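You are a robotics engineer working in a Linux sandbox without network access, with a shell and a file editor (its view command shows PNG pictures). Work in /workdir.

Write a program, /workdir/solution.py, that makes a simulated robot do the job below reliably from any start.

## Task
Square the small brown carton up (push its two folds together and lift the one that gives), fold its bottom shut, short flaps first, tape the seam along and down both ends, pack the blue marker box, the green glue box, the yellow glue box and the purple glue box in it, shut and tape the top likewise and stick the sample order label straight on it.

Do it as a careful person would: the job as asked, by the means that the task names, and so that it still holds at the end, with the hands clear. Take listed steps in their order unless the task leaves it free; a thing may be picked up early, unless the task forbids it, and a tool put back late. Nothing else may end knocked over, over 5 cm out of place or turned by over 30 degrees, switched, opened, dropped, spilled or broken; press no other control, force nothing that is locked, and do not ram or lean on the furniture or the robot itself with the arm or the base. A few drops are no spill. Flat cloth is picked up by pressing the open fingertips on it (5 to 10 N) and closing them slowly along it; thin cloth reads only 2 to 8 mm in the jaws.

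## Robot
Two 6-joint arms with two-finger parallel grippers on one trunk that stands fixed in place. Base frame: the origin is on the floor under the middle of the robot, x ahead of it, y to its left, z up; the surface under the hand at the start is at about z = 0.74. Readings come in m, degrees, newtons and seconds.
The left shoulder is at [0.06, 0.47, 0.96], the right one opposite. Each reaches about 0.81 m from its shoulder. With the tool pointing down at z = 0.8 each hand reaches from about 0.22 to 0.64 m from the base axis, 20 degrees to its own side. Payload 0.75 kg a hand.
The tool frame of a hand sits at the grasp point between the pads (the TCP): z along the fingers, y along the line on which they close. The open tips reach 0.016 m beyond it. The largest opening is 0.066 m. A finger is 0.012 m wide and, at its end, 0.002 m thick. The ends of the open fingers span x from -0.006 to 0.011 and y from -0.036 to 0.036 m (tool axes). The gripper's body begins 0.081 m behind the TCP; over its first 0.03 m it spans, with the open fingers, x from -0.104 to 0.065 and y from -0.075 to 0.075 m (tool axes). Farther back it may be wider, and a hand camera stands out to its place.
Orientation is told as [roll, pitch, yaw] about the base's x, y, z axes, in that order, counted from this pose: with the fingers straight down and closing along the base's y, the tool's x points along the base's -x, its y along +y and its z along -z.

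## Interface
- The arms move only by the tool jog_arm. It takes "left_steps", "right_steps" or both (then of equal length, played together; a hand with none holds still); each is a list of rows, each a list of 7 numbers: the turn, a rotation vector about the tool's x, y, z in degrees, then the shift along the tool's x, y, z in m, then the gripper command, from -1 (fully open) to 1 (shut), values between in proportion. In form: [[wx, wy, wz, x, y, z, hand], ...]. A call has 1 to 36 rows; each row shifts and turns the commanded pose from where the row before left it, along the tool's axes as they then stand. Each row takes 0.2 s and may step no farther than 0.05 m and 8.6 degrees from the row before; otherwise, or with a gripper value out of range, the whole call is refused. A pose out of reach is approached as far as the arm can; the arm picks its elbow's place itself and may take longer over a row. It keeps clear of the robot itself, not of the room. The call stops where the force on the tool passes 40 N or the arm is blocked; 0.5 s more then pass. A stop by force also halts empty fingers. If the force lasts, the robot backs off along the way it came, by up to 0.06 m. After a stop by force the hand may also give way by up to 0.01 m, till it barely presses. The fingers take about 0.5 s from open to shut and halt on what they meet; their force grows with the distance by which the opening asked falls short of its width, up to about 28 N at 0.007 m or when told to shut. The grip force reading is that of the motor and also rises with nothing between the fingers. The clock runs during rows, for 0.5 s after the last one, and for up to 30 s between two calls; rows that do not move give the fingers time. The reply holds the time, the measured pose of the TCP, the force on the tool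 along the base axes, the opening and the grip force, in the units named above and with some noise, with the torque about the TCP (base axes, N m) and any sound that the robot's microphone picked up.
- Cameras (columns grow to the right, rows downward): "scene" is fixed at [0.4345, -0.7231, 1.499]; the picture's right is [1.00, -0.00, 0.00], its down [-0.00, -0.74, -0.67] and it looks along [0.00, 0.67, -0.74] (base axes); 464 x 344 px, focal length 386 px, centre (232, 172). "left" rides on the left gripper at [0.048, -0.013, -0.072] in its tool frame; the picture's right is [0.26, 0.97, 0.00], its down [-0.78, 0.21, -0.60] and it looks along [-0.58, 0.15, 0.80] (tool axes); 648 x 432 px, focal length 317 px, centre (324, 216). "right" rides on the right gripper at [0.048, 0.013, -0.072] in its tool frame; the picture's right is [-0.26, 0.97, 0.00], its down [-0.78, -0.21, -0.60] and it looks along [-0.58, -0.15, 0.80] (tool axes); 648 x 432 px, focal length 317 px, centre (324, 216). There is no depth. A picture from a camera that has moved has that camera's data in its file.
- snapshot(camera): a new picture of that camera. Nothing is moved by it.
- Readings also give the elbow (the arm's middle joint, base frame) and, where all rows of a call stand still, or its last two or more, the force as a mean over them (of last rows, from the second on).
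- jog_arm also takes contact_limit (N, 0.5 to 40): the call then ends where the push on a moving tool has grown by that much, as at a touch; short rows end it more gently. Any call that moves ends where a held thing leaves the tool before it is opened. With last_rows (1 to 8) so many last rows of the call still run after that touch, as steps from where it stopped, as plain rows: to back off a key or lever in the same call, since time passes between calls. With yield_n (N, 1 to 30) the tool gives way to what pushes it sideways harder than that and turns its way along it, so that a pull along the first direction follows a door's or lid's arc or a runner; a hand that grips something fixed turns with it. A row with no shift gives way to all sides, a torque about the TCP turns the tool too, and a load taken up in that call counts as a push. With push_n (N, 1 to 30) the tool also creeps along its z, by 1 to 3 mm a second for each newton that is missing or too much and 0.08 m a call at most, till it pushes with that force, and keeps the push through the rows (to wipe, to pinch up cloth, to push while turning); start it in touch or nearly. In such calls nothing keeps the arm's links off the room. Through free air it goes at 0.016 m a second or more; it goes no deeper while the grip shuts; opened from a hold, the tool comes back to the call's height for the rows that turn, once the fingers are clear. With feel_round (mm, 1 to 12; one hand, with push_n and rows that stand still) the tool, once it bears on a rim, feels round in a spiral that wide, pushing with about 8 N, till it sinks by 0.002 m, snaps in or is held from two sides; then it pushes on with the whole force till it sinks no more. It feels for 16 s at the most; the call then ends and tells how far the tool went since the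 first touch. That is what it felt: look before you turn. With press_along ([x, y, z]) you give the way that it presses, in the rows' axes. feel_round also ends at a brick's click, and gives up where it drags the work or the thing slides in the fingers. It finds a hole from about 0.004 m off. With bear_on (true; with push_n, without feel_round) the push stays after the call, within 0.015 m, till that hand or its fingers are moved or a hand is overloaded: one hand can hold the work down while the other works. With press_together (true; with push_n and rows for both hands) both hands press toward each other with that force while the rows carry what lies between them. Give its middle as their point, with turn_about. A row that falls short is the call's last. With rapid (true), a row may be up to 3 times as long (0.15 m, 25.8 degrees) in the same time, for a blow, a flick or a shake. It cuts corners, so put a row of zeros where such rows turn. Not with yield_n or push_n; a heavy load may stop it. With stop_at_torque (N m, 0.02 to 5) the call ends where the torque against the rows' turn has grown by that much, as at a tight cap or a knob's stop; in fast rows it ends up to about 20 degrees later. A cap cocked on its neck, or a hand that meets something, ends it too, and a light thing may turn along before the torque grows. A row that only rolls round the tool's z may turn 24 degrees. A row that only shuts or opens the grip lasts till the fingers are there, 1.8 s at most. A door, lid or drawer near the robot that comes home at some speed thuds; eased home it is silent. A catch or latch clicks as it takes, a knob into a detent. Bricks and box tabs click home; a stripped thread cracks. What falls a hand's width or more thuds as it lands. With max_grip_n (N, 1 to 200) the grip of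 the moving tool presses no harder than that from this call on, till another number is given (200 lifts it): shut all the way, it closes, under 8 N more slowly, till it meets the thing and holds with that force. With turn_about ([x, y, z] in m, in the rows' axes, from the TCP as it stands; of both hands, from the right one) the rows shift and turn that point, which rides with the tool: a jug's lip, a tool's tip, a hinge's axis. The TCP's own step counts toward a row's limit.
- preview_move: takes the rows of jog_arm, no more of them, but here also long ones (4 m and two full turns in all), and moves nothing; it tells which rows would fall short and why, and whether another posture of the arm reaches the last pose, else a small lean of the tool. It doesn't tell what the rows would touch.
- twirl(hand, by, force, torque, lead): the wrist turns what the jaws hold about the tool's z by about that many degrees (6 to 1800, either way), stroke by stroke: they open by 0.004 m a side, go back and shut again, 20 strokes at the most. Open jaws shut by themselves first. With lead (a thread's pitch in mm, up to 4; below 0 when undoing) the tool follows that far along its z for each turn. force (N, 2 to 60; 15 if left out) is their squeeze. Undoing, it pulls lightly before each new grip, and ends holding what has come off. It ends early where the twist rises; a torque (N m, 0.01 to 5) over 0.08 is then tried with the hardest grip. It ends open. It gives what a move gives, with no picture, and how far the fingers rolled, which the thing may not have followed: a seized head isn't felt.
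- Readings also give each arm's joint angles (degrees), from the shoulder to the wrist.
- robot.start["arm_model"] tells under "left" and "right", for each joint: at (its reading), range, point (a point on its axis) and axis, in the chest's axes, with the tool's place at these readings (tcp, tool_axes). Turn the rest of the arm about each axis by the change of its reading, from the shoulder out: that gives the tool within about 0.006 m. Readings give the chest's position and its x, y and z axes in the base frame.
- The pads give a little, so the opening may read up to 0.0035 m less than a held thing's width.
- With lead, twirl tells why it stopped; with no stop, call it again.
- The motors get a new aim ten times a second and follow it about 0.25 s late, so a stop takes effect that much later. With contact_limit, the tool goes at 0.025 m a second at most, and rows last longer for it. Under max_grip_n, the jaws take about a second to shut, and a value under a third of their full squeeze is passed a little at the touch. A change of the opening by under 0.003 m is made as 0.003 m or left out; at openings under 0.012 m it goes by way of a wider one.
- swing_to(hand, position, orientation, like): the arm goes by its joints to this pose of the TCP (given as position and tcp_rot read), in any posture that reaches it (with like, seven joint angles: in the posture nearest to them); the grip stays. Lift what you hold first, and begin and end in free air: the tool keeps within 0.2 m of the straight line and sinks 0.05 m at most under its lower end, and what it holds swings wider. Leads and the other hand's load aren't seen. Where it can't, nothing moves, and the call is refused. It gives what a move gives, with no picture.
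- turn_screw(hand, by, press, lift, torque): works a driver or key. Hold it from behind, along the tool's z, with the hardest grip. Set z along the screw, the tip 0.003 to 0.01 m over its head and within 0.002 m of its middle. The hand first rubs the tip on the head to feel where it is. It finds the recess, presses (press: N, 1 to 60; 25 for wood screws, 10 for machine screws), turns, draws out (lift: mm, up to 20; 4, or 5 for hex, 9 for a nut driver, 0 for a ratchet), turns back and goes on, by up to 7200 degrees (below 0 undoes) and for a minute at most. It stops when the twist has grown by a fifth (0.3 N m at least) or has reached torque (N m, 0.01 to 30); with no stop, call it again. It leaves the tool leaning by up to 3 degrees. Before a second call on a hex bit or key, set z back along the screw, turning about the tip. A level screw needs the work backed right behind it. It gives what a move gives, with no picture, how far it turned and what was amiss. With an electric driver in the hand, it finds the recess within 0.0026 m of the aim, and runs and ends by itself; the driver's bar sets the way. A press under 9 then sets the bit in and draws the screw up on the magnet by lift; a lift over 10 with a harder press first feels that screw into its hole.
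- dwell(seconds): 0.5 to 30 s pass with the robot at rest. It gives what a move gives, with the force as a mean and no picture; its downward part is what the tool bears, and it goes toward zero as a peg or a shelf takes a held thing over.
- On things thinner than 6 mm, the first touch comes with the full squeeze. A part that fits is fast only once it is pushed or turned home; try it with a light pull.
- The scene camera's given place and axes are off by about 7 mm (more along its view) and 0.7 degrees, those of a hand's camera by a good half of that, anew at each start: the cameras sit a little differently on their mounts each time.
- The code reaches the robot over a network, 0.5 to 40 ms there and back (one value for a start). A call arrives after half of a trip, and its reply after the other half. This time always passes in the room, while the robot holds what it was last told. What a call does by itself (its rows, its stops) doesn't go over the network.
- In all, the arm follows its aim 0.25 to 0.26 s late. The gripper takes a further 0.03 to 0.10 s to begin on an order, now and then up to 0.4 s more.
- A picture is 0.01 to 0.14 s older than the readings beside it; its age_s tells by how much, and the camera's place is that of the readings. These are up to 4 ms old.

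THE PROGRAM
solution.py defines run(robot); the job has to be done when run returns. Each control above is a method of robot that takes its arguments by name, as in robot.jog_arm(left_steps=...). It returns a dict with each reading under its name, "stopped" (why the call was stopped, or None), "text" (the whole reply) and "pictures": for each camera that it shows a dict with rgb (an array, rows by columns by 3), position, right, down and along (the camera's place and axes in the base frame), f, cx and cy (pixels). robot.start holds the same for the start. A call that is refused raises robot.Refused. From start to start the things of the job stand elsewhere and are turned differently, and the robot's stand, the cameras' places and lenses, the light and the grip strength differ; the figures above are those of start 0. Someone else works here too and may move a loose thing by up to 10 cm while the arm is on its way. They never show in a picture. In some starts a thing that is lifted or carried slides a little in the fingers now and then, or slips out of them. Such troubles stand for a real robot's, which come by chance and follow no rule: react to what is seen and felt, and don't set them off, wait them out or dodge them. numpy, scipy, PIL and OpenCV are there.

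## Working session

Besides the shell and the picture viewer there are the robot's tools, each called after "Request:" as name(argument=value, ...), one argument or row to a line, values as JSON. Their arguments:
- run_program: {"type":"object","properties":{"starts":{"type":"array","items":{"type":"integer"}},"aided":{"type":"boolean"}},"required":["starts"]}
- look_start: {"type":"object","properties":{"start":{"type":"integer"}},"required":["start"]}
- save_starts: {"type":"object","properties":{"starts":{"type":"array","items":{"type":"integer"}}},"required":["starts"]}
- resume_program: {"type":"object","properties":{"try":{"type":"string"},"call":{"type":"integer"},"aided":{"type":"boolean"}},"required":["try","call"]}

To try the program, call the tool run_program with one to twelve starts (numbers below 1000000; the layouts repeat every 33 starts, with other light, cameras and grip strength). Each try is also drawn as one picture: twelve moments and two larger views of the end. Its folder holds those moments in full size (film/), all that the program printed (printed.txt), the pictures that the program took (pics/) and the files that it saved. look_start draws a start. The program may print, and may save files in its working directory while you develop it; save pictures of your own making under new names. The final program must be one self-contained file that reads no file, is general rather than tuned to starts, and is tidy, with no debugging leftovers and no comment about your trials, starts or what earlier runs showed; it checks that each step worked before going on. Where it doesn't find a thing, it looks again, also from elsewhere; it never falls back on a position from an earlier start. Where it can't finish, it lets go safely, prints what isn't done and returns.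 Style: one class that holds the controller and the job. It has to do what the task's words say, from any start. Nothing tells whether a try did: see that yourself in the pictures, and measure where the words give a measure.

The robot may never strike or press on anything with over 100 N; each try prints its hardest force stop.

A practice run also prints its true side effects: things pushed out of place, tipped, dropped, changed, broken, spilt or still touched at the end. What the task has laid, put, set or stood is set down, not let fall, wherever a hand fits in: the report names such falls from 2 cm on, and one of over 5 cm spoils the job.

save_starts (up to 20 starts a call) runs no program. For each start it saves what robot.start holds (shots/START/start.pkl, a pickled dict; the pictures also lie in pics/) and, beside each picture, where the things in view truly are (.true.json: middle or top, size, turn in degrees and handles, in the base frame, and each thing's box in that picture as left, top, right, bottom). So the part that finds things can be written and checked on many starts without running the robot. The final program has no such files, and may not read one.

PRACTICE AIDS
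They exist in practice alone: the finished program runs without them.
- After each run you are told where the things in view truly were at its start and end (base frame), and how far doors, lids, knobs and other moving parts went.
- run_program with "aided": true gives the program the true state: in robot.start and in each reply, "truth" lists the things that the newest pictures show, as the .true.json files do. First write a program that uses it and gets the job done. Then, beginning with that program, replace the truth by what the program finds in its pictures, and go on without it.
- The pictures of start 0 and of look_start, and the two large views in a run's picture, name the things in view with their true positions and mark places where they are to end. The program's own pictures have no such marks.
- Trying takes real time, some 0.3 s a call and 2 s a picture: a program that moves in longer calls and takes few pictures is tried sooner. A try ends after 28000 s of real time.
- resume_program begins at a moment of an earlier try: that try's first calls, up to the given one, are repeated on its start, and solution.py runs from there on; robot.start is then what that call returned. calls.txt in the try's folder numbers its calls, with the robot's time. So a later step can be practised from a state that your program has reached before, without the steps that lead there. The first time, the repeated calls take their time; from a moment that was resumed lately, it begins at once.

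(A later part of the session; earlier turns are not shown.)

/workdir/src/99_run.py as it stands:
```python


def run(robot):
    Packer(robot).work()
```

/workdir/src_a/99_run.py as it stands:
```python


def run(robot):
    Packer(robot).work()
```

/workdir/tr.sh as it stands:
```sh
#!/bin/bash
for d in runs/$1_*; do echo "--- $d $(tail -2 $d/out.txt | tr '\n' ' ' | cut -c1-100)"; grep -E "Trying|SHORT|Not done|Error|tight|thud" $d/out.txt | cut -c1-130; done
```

Request:
run_program(
  starts=[338,339,340,341,342,343,344,346,348,349],
  aided=true,
)

```text
start 338: the program ran to its end; ended at 1150 s after 614 calls; force stops 0; side effects: none; picture: runs/141_start338/film.png
truly, at the start (base frame, m): small brown carton middle [0.48, 0.075, 0.742], turned -90.0 degrees; blue marker box middle [0.575, 0.28, 0.76], turned -1.0 degrees; small brown carton inside top [0.435, 0.075, 0.828], turned -90.0 degrees; green glue box middle [0.538, 0.397, 0.761], turned -121.0 degrees; yellow glue box middle [0.338, 0.269, 0.754], turned 132.0 degrees; purple glue box middle [0.355, 0.446, 0.754], turned -113.0 degrees; sample order label middle [0.575, -0.31, 0.815], turned -90.0 degrees; small brown carton left bottom flap middle [0.39, 0.11, 0.749], turned to 0.0 degrees (shut 90.0, open 0.0); small brown carton back bottom flap middle [0.386, -0.095, 0.752], turned to 0.0 degrees (shut 90.0, open 0.0); small brown carton left wall middle [0.48, 0.11, 0.749], turned to 2.0 degrees (shut 90.0, open 0.0); small brown carton front bottom flap middle [0.386, 0.075, 0.742], turned to 0.0 degrees (shut 90.0, open 0.0); small brown carton back wall middle [0.48, -0.095, 0.752], turned to 178.0 degrees (shut 90.0, open 0.0); small brown carton left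 top flap middle [0.57, 0.11, 0.749], turned to 0.0 degrees (shut 90.0, open 0.0); small brown carton front top flap middle [0.574, 0.075, 0.742], turned to 0.0 degrees (shut 90.0, open 0.0); small brown carton back top flap middle [0.574, -0.095, 0.752], turned to 0.0 degrees (shut 90.0, open 0.0)
truly, at the end (base frame, m): small brown carton middle [0.355, -0.133, 0.792], turned 159.0 degrees; sample order label middle [0.37, -0.088, 0.845], turned -110.0 degrees; blue tape gun middle [0.518, -0.444, 0.769], turned 10.0 degrees; small brown carton front top flap middle [0.37, -0.093, 0.843], turned to 90.6 degrees (shut 90.0, open 0.0); label feeder middle [0.601, -0.31, 0.777], turned -90.0 degrees
truly, parts that move: small brown carton left bottom flap turns from 90 (shut) to 0 (open) degrees: 0 at the start, -0.4 to 172 on the way, 89.9 at the end; small brown carton back bottom flap turns from 90 (shut) to 0 (open) degrees: 0 at the start, 0 to 90.6 on the way, 90 at the end; small brown carton left wall turns from 90 (shut) to 0 (open) degrees: 2 at the start, 2 to 134.1 on the way, 87.9 at the end; small brown carton front bottom flap turns from 90 (shut) to 0 (open) degrees: 0 at the start, 0 to 90.6 on the way, 90.2 at the end; small brown carton back wall turns from 90 (shut) to 0 (open) degrees: 178 at the start, 45.9 to 178 on the way, 92.1 at the end; small brown carton left top flap turns from 90 (shut) to 0 (open) degrees: 0 at the start, -39.5 to 172 on the way, 103.6 at the end; small brown carton front top flap turns from 90 (shut) to 0 (open) degrees: 0 at the start, -38.4 to 90.6 on the way, 90.6 at the end; small brown carton back top flap turns from 90 (shut) to 0 (open) degrees: 0 at the start, -39.6 to 90.6 on the way, 90.5 at the end

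start 339: the program ran to its end; ended at 1125 s after 596 calls; force stops 0; side effects: none; picture: runs/141_start339/film.png
truly, at the start (base frame, m): small brown carton middle [0.38, 0.075, 0.742], turned -90.0 degrees; blue marker box middle [0.521, 0.247, 0.76], turned -169.0 degrees; small brown carton inside top [0.335, 0.075, 0.828], turned -90.0 degrees; green glue box middle [0.562, 0.35, 0.761], turned -173.0 degrees; yellow glue box middle [0.227, 0.336, 0.754], turned -101.0 degrees; purple glue box middle [0.381, 0.401, 0.754], turned 3.0 degrees; sample order label middle [0.475, -0.31, 0.815], turned -90.0 degrees; small brown carton front bottom flap middle [0.286, 0.075, 0.742], turned to 0.0 degrees (shut 90.0, open 0.0); small brown carton back bottom flap middle [0.286, -0.095, 0.752], turned to 0.0 degrees (shut 90.0, open 0.0); small brown carton left bottom flap middle [0.29, 0.11, 0.749], turned to 0.0 degrees (shut 90.0, open 0.0); small brown carton back wall middle [0.38, -0.095, 0.752], turned to 178.0 degrees (shut 90.0, open 0.0); small brown carton left wall middle [0.38, 0.11, 0.749], turned to 2.0 degrees (shut 90.0, open 0.0); small brown carton right bottom flap middle [0.29, -0.13, 0.745], turned to -0.0 degrees (shut 90.0, open 0.0); small brown carton right wall middle [0.38, -0.13, 0.745], turned to 2.0 degrees (shut 90.0, open 0.0); small brown carton front top flap middle [0.474, 0.075, 0.742], turned to 0.0 degrees (shut 90.0, open 0.0); small brown carton left top flap middle [0.47, 0.11, 0.749], turned to 0.0 degrees (shut 90.0, open 0.0)
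truly, at the end (base frame, m): small brown carton middle [0.362, -0.142, 0.792], turned 159.0 degrees; sample order label middle [0.371, -0.098, 0.845], turned -111.0 degrees; blue tape gun middle [0.391, -0.448, 0.769], turned 9.0 degrees; label feeder middle [0.501, -0.31, 0.777], turned -90.0 degrees; small brown carton front top flap middle [0.377, -0.102, 0.843], turned to 90.6 degrees (shut 90.0, open 0.0); small brown carton left top flap middle [0.463, -0.089, 0.829], turned to 103.8 degrees (shut 90.0, open 0.0)
truly, parts that move: small brown carton front bottom flap turns from 90 (shut) to 0 (open) degrees: 0 at the start, 0 to 90.6 on the way, 90.2 at the end; small brown carton back bottom flap turns from 90 (shut) to 0 (open) degrees: 0 at the start, 0 to 90.6 on the way, 90.3 at the end; small brown carton left bottom flap turns from 90 (shut) to 0 (open) degrees: 0 at the start, 0 to 172 on the way, 90 at the end; small brown carton back wall turns from 90 (shut) to 0 (open) degrees: 178 at the start, 48.2 to 178 on the way, 92.3 at the end; small brown carton left wall turns from 90 (shut) to 0 (open) degrees: 2 at the start, 2 to 131.8 on the way, 87.7 at the end; small brown carton right bottom flap turns from 90 (shut) to 0 (open) degrees: -0 at the start, -0.3 to 172 on the way, 89.8 at the end; small brown carton right wall turns from 90 (shut) to 0 (open) degrees: 2 at the start, 2 to 131.8 on the way, 87.7 at the end; small brown carton front top flap turns from 90 (shut) to 0 (open) degrees: 0 at the start, -40.2 to 90.6 on the way, 90.6 at the end

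start 340: the program ran to its end; ended at 1093 s after 587 calls; force stops 0; side effects: none; picture: runs/141_start340/film.png
truly, at the start (base frame, m): small brown carton middle [0.514, -0.007, 0.742], turned -90.0 degrees; blue marker box middle [0.581, 0.208, 0.76], turned -157.0 degrees; small brown carton inside top [0.47, -0.007, 0.828], turned -90.0 degrees; green glue box middle [0.377, 0.303, 0.761], turned -11.0 degrees; yellow glue box middle [0.364, 0.178, 0.754], turned 53.0 degrees; purple glue box middle [0.322, -0.038, 0.754], turned -84.0 degrees; sample order label middle [0.476, -0.378, 0.815], turned -103.0 degrees; small brown carton back bottom flap middle [0.419, -0.176, 0.752], turned to 0.0 degrees (shut 90.0, open 0.0); small brown carton front bottom flap middle [0.421, -0.006, 0.742], turned to 0.0 degrees (shut 90.0, open 0.0); small brown carton back wall middle [0.513, -0.177, 0.752], turned to 178.0 degrees (shut 90.0, open 0.0); small brown carton left bottom flap middle [0.425, 0.029, 0.749], turned to 0.0 degrees (shut 90.0, open 0.0); small brown carton left wall middle [0.515, 0.028, 0.749], turned to 2.0 degrees (shut 90.0, open 0.0); label feeder middle [0.501, -0.384, 0.777], turned -103.0 degrees; small brown carton back top flap middle [0.607, -0.178, 0.752], turned to 0.0 degrees (shut 90.0, open 0.0); small brown carton right top flap middle [0.603, -0.213, 0.745], turned to -0.0 degrees (shut 90.0, open 0.0); small brown carton front top flap middle [0.608, -0.008, 0.742], turned to 0.0 degrees (shut 90.0, open 0.0)
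truly, at the end (base frame, m): small brown carton middle [0.361, -0.134, 0.792], turned 160.0 degrees; sample order label middle [0.375, -0.092, 0.845], turned -110.0 degrees; label feeder middle [0.501, -0.384, 0.777], turned -103.0 degrees; small brown carton front top flap middle [0.376, -0.094, 0.843], turned to 90.3 degrees (shut 90.0, open 0.0); blue tape gun middle [0.494, -0.58, 0.769], turned -3.0 degrees
truly, parts that move: small brown carton back bottom flap turns from 90 (shut) to 0 (open) degrees: 0 at the start, 0 to 90.6 on the way, 90.2 at the end; small brown carton front bottom flap turns from 90 (shut) to 0 (open) degrees: 0 at the start, 0 to 90.6 on the way, 90.2 at the end; small brown carton back wall turns from 90 (shut) to 0 (open) degrees: 178 at the start, 45.2 to 178 on the way, 92.2 at the end; small brown carton left bottom flap turns from 90 (shut) to 0 (open) degrees: 0 at the start, 0 to 172 on the way, 89.9 at the end; small brown carton left wall turns from 90 (shut) to 0 (open) degrees: 2 at the start, 2 to 134.8 on the way, 87.8 at the end; small brown carton back top flap turns from 90 (shut) to 0 (open) degrees: 0 at the start, -41.7 to 90.6 on the way, 90.5 at the end; small brown carton right top flap turns from 90 (shut) to 0 (open) degrees: -0 at the start, -40.8 to 172 on the way, 103.6 at the end; small brown carton front top flap turns from 90 (shut) to 0 (open) degrees: 0 at the start, -39.8 to 90.6 on the way, 90.3 at the end

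start 341: the program ran to its end; ended at 1112 s after 594 calls; force stops 0; side effects: none; picture: runs/141_start341/film.png
truly, at the start (base frame, m): small brown carton middle [0.453, 0.017, 0.742], turned -76.0 degrees; blue marker box middle [0.481, 0.221, 0.76], turned -152.0 degrees; small brown carton inside top [0.41, 0.007, 0.828], turned -76.0 degrees; green glue box middle [0.397, 0.38, 0.761], turned 55.0 degrees; yellow glue box middle [0.31, 0.233, 0.754], turned 153.0 degrees; purple glue box middle [0.576, 0.459, 0.754], turned 148.0 degrees; sample order label middle [0.524, -0.334, 0.815], turned -96.0 degrees; small brown carton left bottom flap middle [0.357, 0.03, 0.749], turned to 0.0 degrees (shut 90.0, open 0.0); small brown carton front bottom flap middle [0.362, -0.005, 0.742], turned to 0.0 degrees (shut 90.0, open 0.0); small brown carton back bottom flap middle [0.403, -0.17, 0.752], turned to 0.0 degrees (shut 90.0, open 0.0); small brown carton left wall middle [0.445, 0.051, 0.749], turned to 2.0 degrees (shut 90.0, open 0.0); small brown carton back wall middle [0.494, -0.147, 0.752], turned to 178.0 degrees (shut 90.0, open 0.0); small brown carton left top flap middle [0.532, 0.073, 0.749], turned to 0.0 degrees (shut 90.0, open 0.0); small brown carton front top flap middle [0.544, 0.04, 0.742], turned to 0.0 degrees (shut 90.0, open 0.0); small brown carton back top flap middle [0.585, -0.125, 0.752], turned to 0.0 degrees (shut 90.0, open 0.0)
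truly, at the end (base frame, m): small brown carton middle [0.356, -0.136, 0.792], turned 159.0 degrees; sample order label middle [0.371, -0.095, 0.845], turned -111.0 degrees; label feeder middle [0.55, -0.337, 0.777], turned -96.0 degrees; small brown carton front top flap middle [0.371, -0.096, 0.843], turned to 90.7 degrees (shut 90.0, open 0.0); blue tape gun middle [0.521, -0.536, 0.769], turned 21.0 degrees
truly, parts that move: small brown carton left bottom flap turns from 90 (shut) to 0 (open) degrees: 0 at the start, 0 to 172 on the way, 89.9 at the end; small brown carton front bottom flap turns from 90 (shut) to 0 (open) degrees: 0 at the start, -0.7 to 90.8 on the way, 90.2 at the end; small brown carton back bottom flap turns from 90 (shut) to 0 (open) degrees: 0 at the start, 0 to 90.7 on the way, 90.2 at the end; small brown carton left wall turns from 90 (shut) to 0 (open) degrees: 2 at the start, 2 to 134.3 on the way, 88.2 at the end; small brown carton back wall turns from 90 (shut) to 0 (open) degrees: 178 at the start, 45.7 to 178 on the way, 91.8 at the end; small brown carton left top flap turns from 90 (shut) to 0 (open) degrees: 0 at the start, -38.4 to 172 on the way, 103.6 at the end; small brown carton front top flap turns from 90 (shut) to 0 (open) degrees: 0 at the start, -39.6 to 90.7 on the way, 90.7 at the end; small brown carton back top flap turns from 90 (shut) to 0 (open) degrees: 0 at the start, -42.1 to 90.7 on the way, 90.6 at the end

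start 342: the program ran to its end; ended at 1065 s after 556 calls; force stops 0; side effects: none; picture: runs/141_start342/film.png
truly, at the start (base frame, m): small brown carton middle [0.48, 0.025, 0.742], turned -90.0 degrees; blue marker box middle [0.478, 0.425, 0.76], turned -148.0 degrees; small brown carton inside top [0.435, 0.025, 0.828], turned -90.0 degrees; green glue box middle [0.656, 0.23, 0.761], turned -86.0 degrees; yellow glue box middle [0.472, 0.227, 0.754], turned -110.0 degrees; purple glue box middle [0.334, 0.335, 0.754], turned -61.0 degrees; sample order label middle [0.575, -0.36, 0.815], turned -90.0 degrees; small brown carton back bottom flap middle [0.386, -0.145, 0.752], turned to 0.0 degrees (shut 90.0, open 0.0); small brown carton front bottom flap middle [0.386, 0.025, 0.742], turned to 0.0 degrees (shut 90.0, open 0.0); small brown carton left bottom flap middle [0.39, 0.06, 0.749], turned to 0.0 degrees (shut 90.0, open 0.0); small brown carton right bottom flap middle [0.39, -0.18, 0.745], turned to -0.0 degrees (shut 90.0, open 0.0); small brown carton back wall middle [0.48, -0.145, 0.752], turned to 178.0 degrees (shut 90.0, open 0.0); small brown carton left wall middle [0.48, 0.06, 0.749], turned to 2.0 degrees (shut 90.0, open 0.0); small brown carton right wall middle [0.48, -0.18, 0.745], turned to 2.0 degrees (shut 90.0, open 0.0); small brown carton back top flap middle [0.574, -0.145, 0.752], turned to 0.0 degrees (shut 90.0, open 0.0); small brown carton front top flap middle [0.574, 0.025, 0.742], turned to 0.0 degrees (shut 90.0, open 0.0)
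truly, at the end (base frame, m): small brown carton middle [0.347, -0.123, 0.792], turned 159.0 degrees; sample order label middle [0.359, -0.081, 0.845], turned -111.0 degrees; blue tape gun middle [0.496, -0.497, 0.769], turned 10.0 degrees; label feeder middle [0.601, -0.36, 0.777], turned -90.0 degrees; small brown carton front top flap middle [0.362, -0.082, 0.843], turned to 90.5 degrees (shut 90.0, open 0.0)
truly, parts that move: small brown carton back bottom flap turns from 90 (shut) to 0 (open) degrees: 0 at the start, 0 to 90.6 on the way, 90 at the end; small brown carton front bottom flap turns from 90 (shut) to 0 (open) degrees: 0 at the start, -0.8 to 90.6 on the way, 90.2 at the end; small brown carton left bottom flap turns from 90 (shut) to 0 (open) degrees: 0 at the start, 0 to 172 on the way, 89.9 at the end; small brown carton right bottom flap turns from 90 (shut) to 0 (open) degrees: -0 at the start, -0 to 172 on the way, 89.9 at the end; small brown carton back wall turns from 90 (shut) to 0 (open) degrees: 178 at the start, 47 to 178 on the way, 92.1 at the end; small brown carton left wall turns from 90 (shut) to 0 (open) degrees: 2 at the start, 2 to 133 on the way, 87.9 at the end; small brown carton right wall turns from 90 (shut) to 0 (open) degrees: 2 at the start, 2 to 133 on the way, 87.9 at the end; small brown carton back top flap turns from 90 (shut) to 0 (open) degrees: 0 at the start, -39 to 90.6 on the way, 90.5 at the end

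start 343: the program ran to its end; ended at 1147 s after 593 calls; force stops 0; side effects: none; picture: runs/141_start343/film.png
truly, at the start (base frame, m): small brown carton middle [0.48, 0.075, 0.742], turned -90.0 degrees; blue marker box middle [0.534, 0.261, 0.76], turned 159.0 degrees; small brown carton inside top [0.435, 0.075, 0.828], turned -90.0 degrees; green glue box middle [0.647, 0.401, 0.761], turned 89.0 degrees; yellow glue box middle [0.415, 0.478, 0.754], turned 133.0 degrees; purple glue box middle [0.543, 0.452, 0.754], turned -77.0 degrees; sample order label middle [0.575, -0.31, 0.815], turned -90.0 degrees; small brown carton back bottom flap middle [0.386, -0.095, 0.752], turned to 0.0 degrees (shut 90.0, open 0.0); small brown carton left bottom flap middle [0.39, 0.11, 0.749], turned to 0.0 degrees (shut 90.0, open 0.0); small brown carton left wall middle [0.48, 0.11, 0.749], turned to 2.0 degrees (shut 90.0, open 0.0); small brown carton front bottom flap middle [0.386, 0.075, 0.742], turned to 0.0 degrees (shut 90.0, open 0.0); small brown carton back wall middle [0.48, -0.095, 0.752], turned to 178.0 degrees (shut 90.0, open 0.0); small brown carton left top flap middle [0.57, 0.11, 0.749], turned to 0.0 degrees (shut 90.0, open 0.0); small brown carton front top flap middle [0.574, 0.075, 0.742], turned to 0.0 degrees (shut 90.0, open 0.0); small brown carton back top flap middle [0.574, -0.095, 0.752], turned to 0.0 degrees (shut 90.0, open 0.0)
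truly, at the end (base frame, m): small brown carton middle [0.347, -0.135, 0.792], turned 159.0 degrees; sample order label middle [0.362, -0.091, 0.844], turned -111.0 degrees; blue tape gun middle [0.499, -0.446, 0.769], turned 9.0 degrees; small brown carton front top flap middle [0.362, -0.095, 0.843], turned to 90.7 degrees (shut 90.0, open 0.0); label feeder middle [0.601, -0.31, 0.777], turned -90.0 degrees
truly, parts that move: small brown carton back bottom flap turns from 90 (shut) to 0 (open) degrees: 0 at the start, 0 to 90.8 on the way, 90.2 at the end; small brown carton left bottom flap turns from 90 (shut) to 0 (open) degrees: 0 at the start, -1 to 172 on the way, 89.9 at the end; small brown carton left wall turns from 90 (shut) to 0 (open) degrees: 2 at the start, 2 to 133.5 on the way, 88.5 at the end; small brown carton front bottom flap turns from 90 (shut) to 0 (open) degrees: 0 at the start, 0 to 90.8 on the way, 90.2 at the end; small brown carton back wall turns from 90 (shut) to 0 (open) degrees: 178 at the start, 46.5 to 178 on the way, 91.5 at the end; small brown carton left top flap turns from 90 (shut) to 0 (open) degrees: 0 at the start, -39.7 to 172 on the way, 104.1 at the end; small brown carton front top flap turns from 90 (shut) to 0 (open) degrees: 0 at the start, -40.1 to 90.7 on the way, 90.7 at the end; small brown carton back top flap turns from 90 (shut) to 0 (open) degrees: 0 at the start, -41.6 to 90.7 on the way, 90.6 at the end

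start 344: the program ran to its end; ended at 1048 s after 561 calls; force stops 0; side effects: none; picture: runs/141_start344/film.png
truly, at the start (base frame, m): small brown carton middle [0.339, -0.06, 0.742], turned -99.0 degrees; blue marker box middle [0.543, 0.085, 0.76], turned 76.0 degrees; small brown carton inside top [0.295, -0.053, 0.828], turned -99.0 degrees; green glue box middle [0.322, 0.299, 0.761], turned -16.0 degrees; yellow glue box middle [0.313, 0.15, 0.754], turned 157.0 degrees; purple glue box middle [0.527, 0.339, 0.754], turned -82.0 degrees; sample order label middle [0.503, -0.378, 0.815], turned -84.0 degrees; small brown carton left bottom flap middle [0.255, -0.011, 0.749], turned to 0.0 degrees (shut 90.0, open 0.0); small brown carton left wall middle [0.344, -0.025, 0.749], turned to 2.0 degrees (shut 90.0, open 0.0); small brown carton front bottom flap middle [0.246, -0.045, 0.742], turned to 0.0 degrees (shut 90.0, open 0.0); small brown carton back bottom flap middle [0.22, -0.213, 0.752], turned to 0.0 degrees (shut 90.0, open 0.0); small brown carton back wall middle [0.313, -0.228, 0.752], turned to 178.0 degrees (shut 90.0, open 0.0); small brown carton left top flap middle [0.433, -0.039, 0.749], turned to 0.0 degrees (shut 90.0, open 0.0); small brown carton front top flap middle [0.432, -0.074, 0.742], turned to 0.0 degrees (shut 90.0, open 0.0); small brown carton back top flap middle [0.406, -0.242, 0.752], turned to 0.0 degrees (shut 90.0, open 0.0)
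truly, at the end (base frame, m): small brown carton middle [0.363, -0.136, 0.792], turned 160.0 degrees; sample order label middle [0.375, -0.092, 0.845], turned -110.0 degrees; label feeder middle [0.529, -0.376, 0.777], turned -84.0 degrees; blue tape gun middle [0.418, -0.576, 0.769], turned 17.0 degrees; small brown carton front top flap middle [0.378, -0.095, 0.843], turned to 90.6 degrees (shut 90.0, open 0.0)
truly, parts that move: small brown carton left bottom flap turns from 90 (shut) to 0 (open) degrees: 0 at the start, -0.1 to 172 on the way, 89.9 at the end; small brown carton left wall turns from 90 (shut) to 0 (open) degrees: 2 at the start, 2 to 132.5 on the way, 87.8 at the end; small brown carton front bottom flap turns from 90 (shut) to 0 (open) degrees: 0 at the start, -0.3 to 90.7 on the way, 90.2 at the end; small brown carton back bottom flap turns from 90 (shut) to 0 (open) degrees: 0 at the start, 0 to 90.6 on the way, 90.2 at the end; small brown carton back wall turns from 90 (shut) to 0 (open) degrees: 178 at the start, 47.5 to 178 on the way, 92.2 at the end; small brown carton left top flap turns from 90 (shut) to 0 (open) degrees: 0 at the start, -39.5 to 172 on the way, 104 at the end; small brown carton front top flap turns from 90 (shut) to 0 (open) degrees: 0 at the start, -39.5 to 90.6 on the way, 90.6 at the end; small brown carton back top flap turns from 90 (shut) to 0 (open) degrees: 0 at the start, -44.7 to 90.6 on the way, 90.5 at the end

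start 346: the program ran to its end; ended at 1002 s after 550 calls; force stops 0; side effects: none; picture: runs/141_start346/film.png
truly, at the start (base frame, m): blue marker box middle [0.513, 0.247, 0.76], turned -163.0 degrees; small brown carton inside top [0.341, 0.009, 0.828], turned -86.0 degrees; green glue box middle [0.459, 0.397, 0.761], turned 104.0 degrees; yellow glue box middle [0.355, 0.188, 0.754], turned 1.0 degrees; purple glue box middle [0.254, 0.352, 0.754], turned 68.0 degrees; sample order label middle [0.447, -0.393, 0.815], turned -77.0 degrees; small brown carton back bottom flap middle [0.304, -0.164, 0.752], turned to 0.0 degrees (shut 90.0, open 0.0); small brown carton front bottom flap middle [0.292, 0.006, 0.742], turned to 0.0 degrees (shut 90.0, open 0.0); small brown carton back wall middle [0.398, -0.157, 0.752], turned to 178.0 degrees (shut 90.0, open 0.0); small brown carton left bottom flap middle [0.293, 0.041, 0.749], turned to 0.0 degrees (shut 90.0, open 0.0); small brown carton left wall middle [0.383, 0.048, 0.749], turned to 2.0 degrees (shut 90.0, open 0.0); small brown carton back top flap middle [0.492, -0.15, 0.752], turned to 0.0 degrees (shut 90.0, open 0.0); small brown carton front top flap middle [0.479, 0.02, 0.742], turned to 0.0 degrees (shut 90.0, open 0.0); small brown carton left top flap middle [0.473, 0.054, 0.749], turned to 0.0 degrees (shut 90.0, open 0.0); label feeder middle [0.472, -0.387, 0.777], turned -77.0 degrees
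truly, at the end (base frame, m): small brown carton middle [0.344, -0.139, 0.792], turned 159.0 degrees; sample order label middle [0.357, -0.094, 0.844], turned -110.0 degrees; label feeder middle [0.472, -0.387, 0.777], turned -77.0 degrees; blue tape gun middle [0.398, -0.57, 0.769], turned 22.0 degrees; small brown carton front top flap middle [0.359, -0.098, 0.843], turned to 90.7 degrees (shut 90.0, open 0.0)
truly, parts that move: small brown carton back bottom flap turns from 90 (shut) to 0 (open) degrees: 0 at the start, 0 to 90.8 on the way, 90.2 at the end; small brown carton front bottom flap turns from 90 (shut) to 0 (open) degrees: 0 at the start, -1.3 to 90.8 on the way, 90.2 at the end; small brown carton back wall turns from 90 (shut) to 0 (open) degrees: 178 at the start, 45.7 to 178 on the way, 91.5 at the end; small brown carton left bottom flap turns from 90 (shut) to 0 (open) degrees: 0 at the start, -1.5 to 172 on the way, 89.9 at the end; small brown carton left wall turns from 90 (shut) to 0 (open) degrees: 2 at the start, 2 to 134.3 on the way, 88.5 at the end; small brown carton back top flap turns from 90 (shut) to 0 (open) degrees: 0 at the start, -40.3 to 90.7 on the way, 90.6 at the end; small brown carton front top flap turns from 90 (shut) to 0 (open) degrees: 0 at the start, -40.5 to 90.7 on the way, 90.7 at the end; small brown carton left top flap turns from 90 (shut) to 0 (open) degrees: 0 at the start, -40.2 to 172 on the way, 103.6 at the end

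start 348: the program ran to its end; ended at 1201 s after 644 calls; force stops 0; side effects: none; picture: runs/141_start348/film.png
truly, at the start (base frame, m): small brown carton middle [0.458, -0.087, 0.742], turned -108.0 degrees; blue marker box middle [0.487, 0.144, 0.76], turned -14.0 degrees; small brown carton inside top [0.415, -0.074, 0.828], turned -108.0 degrees; green glue box middle [0.5, 0.256, 0.761], turned 5.0 degrees; yellow glue box middle [0.329, 0.15, 0.754], turned -118.0 degrees; purple glue box middle [0.327, 0.3, 0.754], turned 59.0 degrees; sample order label middle [0.59, -0.379, 0.815], turned -125.0 degrees; small brown carton left bottom flap middle [0.383, -0.026, 0.749], turned to 0.0 degrees (shut 90.0, open 0.0); small brown carton front bottom flap middle [0.369, -0.059, 0.742], turned to 0.0 degrees (shut 90.0, open 0.0); small brown carton left wall middle [0.469, -0.054, 0.749], turned to 2.0 degrees (shut 90.0, open 0.0); small brown carton back bottom flap middle [0.317, -0.22, 0.752], turned to 0.0 degrees (shut 90.0, open 0.0); small brown carton back wall middle [0.406, -0.249, 0.752], turned to 178.0 degrees (shut 90.0, open 0.0); small brown carton left top flap middle [0.554, -0.081, 0.749], turned to 0.0 degrees (shut 90.0, open 0.0); small brown carton front top flap middle [0.547, -0.116, 0.742], turned to 0.0 degrees (shut 90.0, open 0.0); small brown carton back top flap middle [0.495, -0.278, 0.752], turned to 0.0 degrees (shut 90.0, open 0.0)
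truly, at the end (base frame, m): small brown carton middle [0.352, -0.135, 0.792], turned 161.0 degrees; sample order label middle [0.364, -0.091, 0.845], turned -109.0 degrees; small brown carton front top flap middle [0.366, -0.094, 0.843], turned to 90.6 degrees (shut 90.0, open 0.0); label feeder middle [0.612, -0.394, 0.777], turned -125.0 degrees
truly, parts that move: small brown carton left bottom flap turns from 90 (shut) to 0 (open) degrees: 0 at the start, 0 to 172 on the way, 89.9 at the end; small brown carton front bottom flap turns from 90 (shut) to 0 (open) degrees: 0 at the start, -0.6 to 90.6 on the way, 90 at the end; small brown carton left wall turns from 90 (shut) to 0 (open) degrees: 2 at the start, 2 to 134.7 on the way, 87.9 at the end; small brown carton back bottom flap turns from 90 (shut) to 0 (open) degrees: 0 at the start, -0.8 to 90.6 on the way, 90.2 at the end; small brown carton back wall turns from 90 (shut) to 0 (open) degrees: 178 at the start, 45.3 to 178 on the way, 92.1 at the end; small brown carton left top flap turns from 90 (shut) to 0 (open) degrees: 0 at the start, -41.5 to 171.3 on the way, 102.5 at the end; small brown carton front top flap turns from 90 (shut) to 0 (open) degrees: 0 at the start, -39.7 to 90.6 on the way, 90.6 at the end; small brown carton back top flap turns from 90 (shut) to 0 (open) degrees: 0 at the start, -39 to 90.6 on the way, 90.5 at the end

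start 349: the program ran to its end; ended at 1067 s after 579 calls; force stops 0; side effects: none; picture: runs/141_start349/film.png
truly, at the start (base frame, m): small brown carton middle [0.497, 0.063, 0.742], turned -90.0 degrees; blue marker box middle [0.605, 0.361, 0.76], turned -74.0 degrees; small brown carton inside top [0.452, 0.063, 0.828], turned -90.0 degrees; green glue box middle [0.49, 0.497, 0.761], turned 82.0 degrees; yellow glue box middle [0.521, 0.241, 0.754], turned 3.0 degrees; purple glue box middle [0.461, 0.324, 0.754], turned -174.0 degrees; sample order label middle [0.69, -0.281, 0.815], turned -75.0 degrees; small brown carton back bottom flap middle [0.404, -0.107, 0.752], turned to 0.0 degrees (shut 90.0, open 0.0); small brown carton front bottom flap middle [0.403, 0.063, 0.742], turned to 0.0 degrees (shut 90.0, open 0.0); small brown carton back wall middle [0.498, -0.107, 0.752], turned to 178.0 degrees (shut 90.0, open 0.0); small brown carton left bottom flap middle [0.407, 0.098, 0.749], turned to 0.0 degrees (shut 90.0, open 0.0); small brown carton left wall middle [0.497, 0.098, 0.749], turned to 2.0 degrees (shut 90.0, open 0.0); small brown carton back top flap middle [0.591, -0.106, 0.752], turned to 0.0 degrees (shut 90.0, open 0.0); small brown carton front top flap middle [0.591, 0.064, 0.742], turned to 0.0 degrees (shut 90.0, open 0.0); small brown carton left top flap middle [0.587, 0.099, 0.749], turned to 0.0 degrees (shut 90.0, open 0.0)
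truly, at the end (base frame, m): small brown carton middle [0.299, -0.033, 0.792], turned 144.0 degrees; blue marker box middle [0.334, 0.035, 0.806], turned -125.0 degrees; yellow glue box middle [0.372, 0.094, 0.761], turned -36.0 degrees; purple glue box middle [0.359, -0.005, 0.761], turned 56.0 degrees; sample order label middle [0.69, -0.281, 0.815], turned -75.0 degrees; small brown carton back top flap middle [0.408, 0.125, 0.882], turned to -24.4 degrees (shut 90.0, open 0.0); small brown carton right top flap middle [0.286, 0.087, 0.844], turned to 83.3 degrees (shut 90.0, open 0.0); small brown carton front top flap middle [0.291, -0.044, 0.884], turned to -18.6 degrees (shut 90.0, open 0.0)
truly, parts that move: small brown carton back bottom flap turns from 90 (shut) to 0 (open) degrees: 0 at the start, 0 to 90.6 on the way, 90 at the end; small brown carton front bottom flap turns from 90 (shut) to 0 (open) degrees: 0 at the start, -0.5 to 90.6 on the way, 90.2 at the end; small brown carton back wall turns from 90 (shut) to 0 (open) degrees: 178 at the start, 45.5 to 178 on the way, 92.2 at the end; small brown carton left bottom flap turns from 90 (shut) to 0 (open) degrees: 0 at the start, -0.8 to 172 on the way, 89.7 at the end; small brown carton left wall turns from 90 (shut) to 0 (open) degrees: 2 at the start, 2 to 134.5 on the way, 87.8 at the end; small brown carton back top flap turns from 90 (shut) to 0 (open) degrees: 0 at the start, -47.8 to 2.1 on the way, -24.4 at the end; small brown carton front top flap turns from 90 (shut) to 0 (open) degrees: 0 at the start, -38 to 3.8 on the way, -18.6 at the end; small brown carton left top flap turns from 90 (shut) to 0 (open) degrees: 0 at the start, -41.3 to 172 on the way, 105.6 at the end
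```

```bash
cd /workdir; ./tr.sh 141
```

```text
--- runs/141_start338 The carton is packed, taped and labelled. time 1149.6 calls 614 
Trying to pack the blue box: stopped in row 4 (left hand): the held thing left the tool; the commanded pose is now the measured on
Trying to tape the top: the tape does not take on the far end
  tight right 6
--- runs/141_start339 The carton is packed, taped and labelled. time 1125.2 calls 596 
--- runs/141_start340 The carton is packed, taped and labelled. time 1093.2 calls 587 
--- runs/141_start341 The carton is packed, taped and labelled. time 1111.9 calls 594 
Trying to tape the top: the tape does not take on the far end
--- runs/141_start342 The carton is packed, taped and labelled. time 1065.4 calls 556 
  tight left 7
  tight right 7
  tight left 2
--- runs/141_start343 The carton is packed, taped and labelled. time 1147.0 calls 593 
Trying to make room: the purple is not where it was
  tight right 8
Trying to pack the green box: the green is not where it was
Trying to pack the blue box: the blue is not where it was
--- runs/141_start344 The carton is packed, taped and labelled. time 1047.8 calls 561 
  tight right 10
SHORT 355 ["left hand out of reach, approached as far as the arm can: row 25 (row 25: the arm can't take that pose from this postu
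--- runs/141_start346 The carton is packed, taped and labelled. time 1002.3 calls 550 
  tight right 10
--- runs/141_start348 The carton is packed, taped and labelled. time 1201.0 calls 644 
Trying to make room: the purple is not where it was
  tight left 3
Trying to pack the purple box: stopped in row 6 (left hand): the held thing left the tool; the commanded pose is now the measured 
Trying to pack the blue box: the blue is not where it was
--- runs/141_start349 Not done: fold the short top flaps; fold the long top flaps; tape the top; put the gun back; stick t
  tight left 10
Trying to pack the green box: the green is not where it was
Trying to fold the short top flaps: something is in the way of a short flap
Trying to fold the short top flaps: something is in the way of a short flap
Trying to fold the short top flaps: something is in the way of a short flap
Trying to fold the short top flaps: something is in the way of a short flap
Trying to fold the short top flaps: something is in the way of a short flap
Trying to fold the short top flaps: something is in the way of a short flap
Trying to fold the short top flaps: something is in the way of a short flap
Trying to fold the short top flaps: something is in the way of a short flap
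Not done: fold the short top flaps; fold the long top flaps; tape the top; put the gun back; stick the label on; rub the label dow
```

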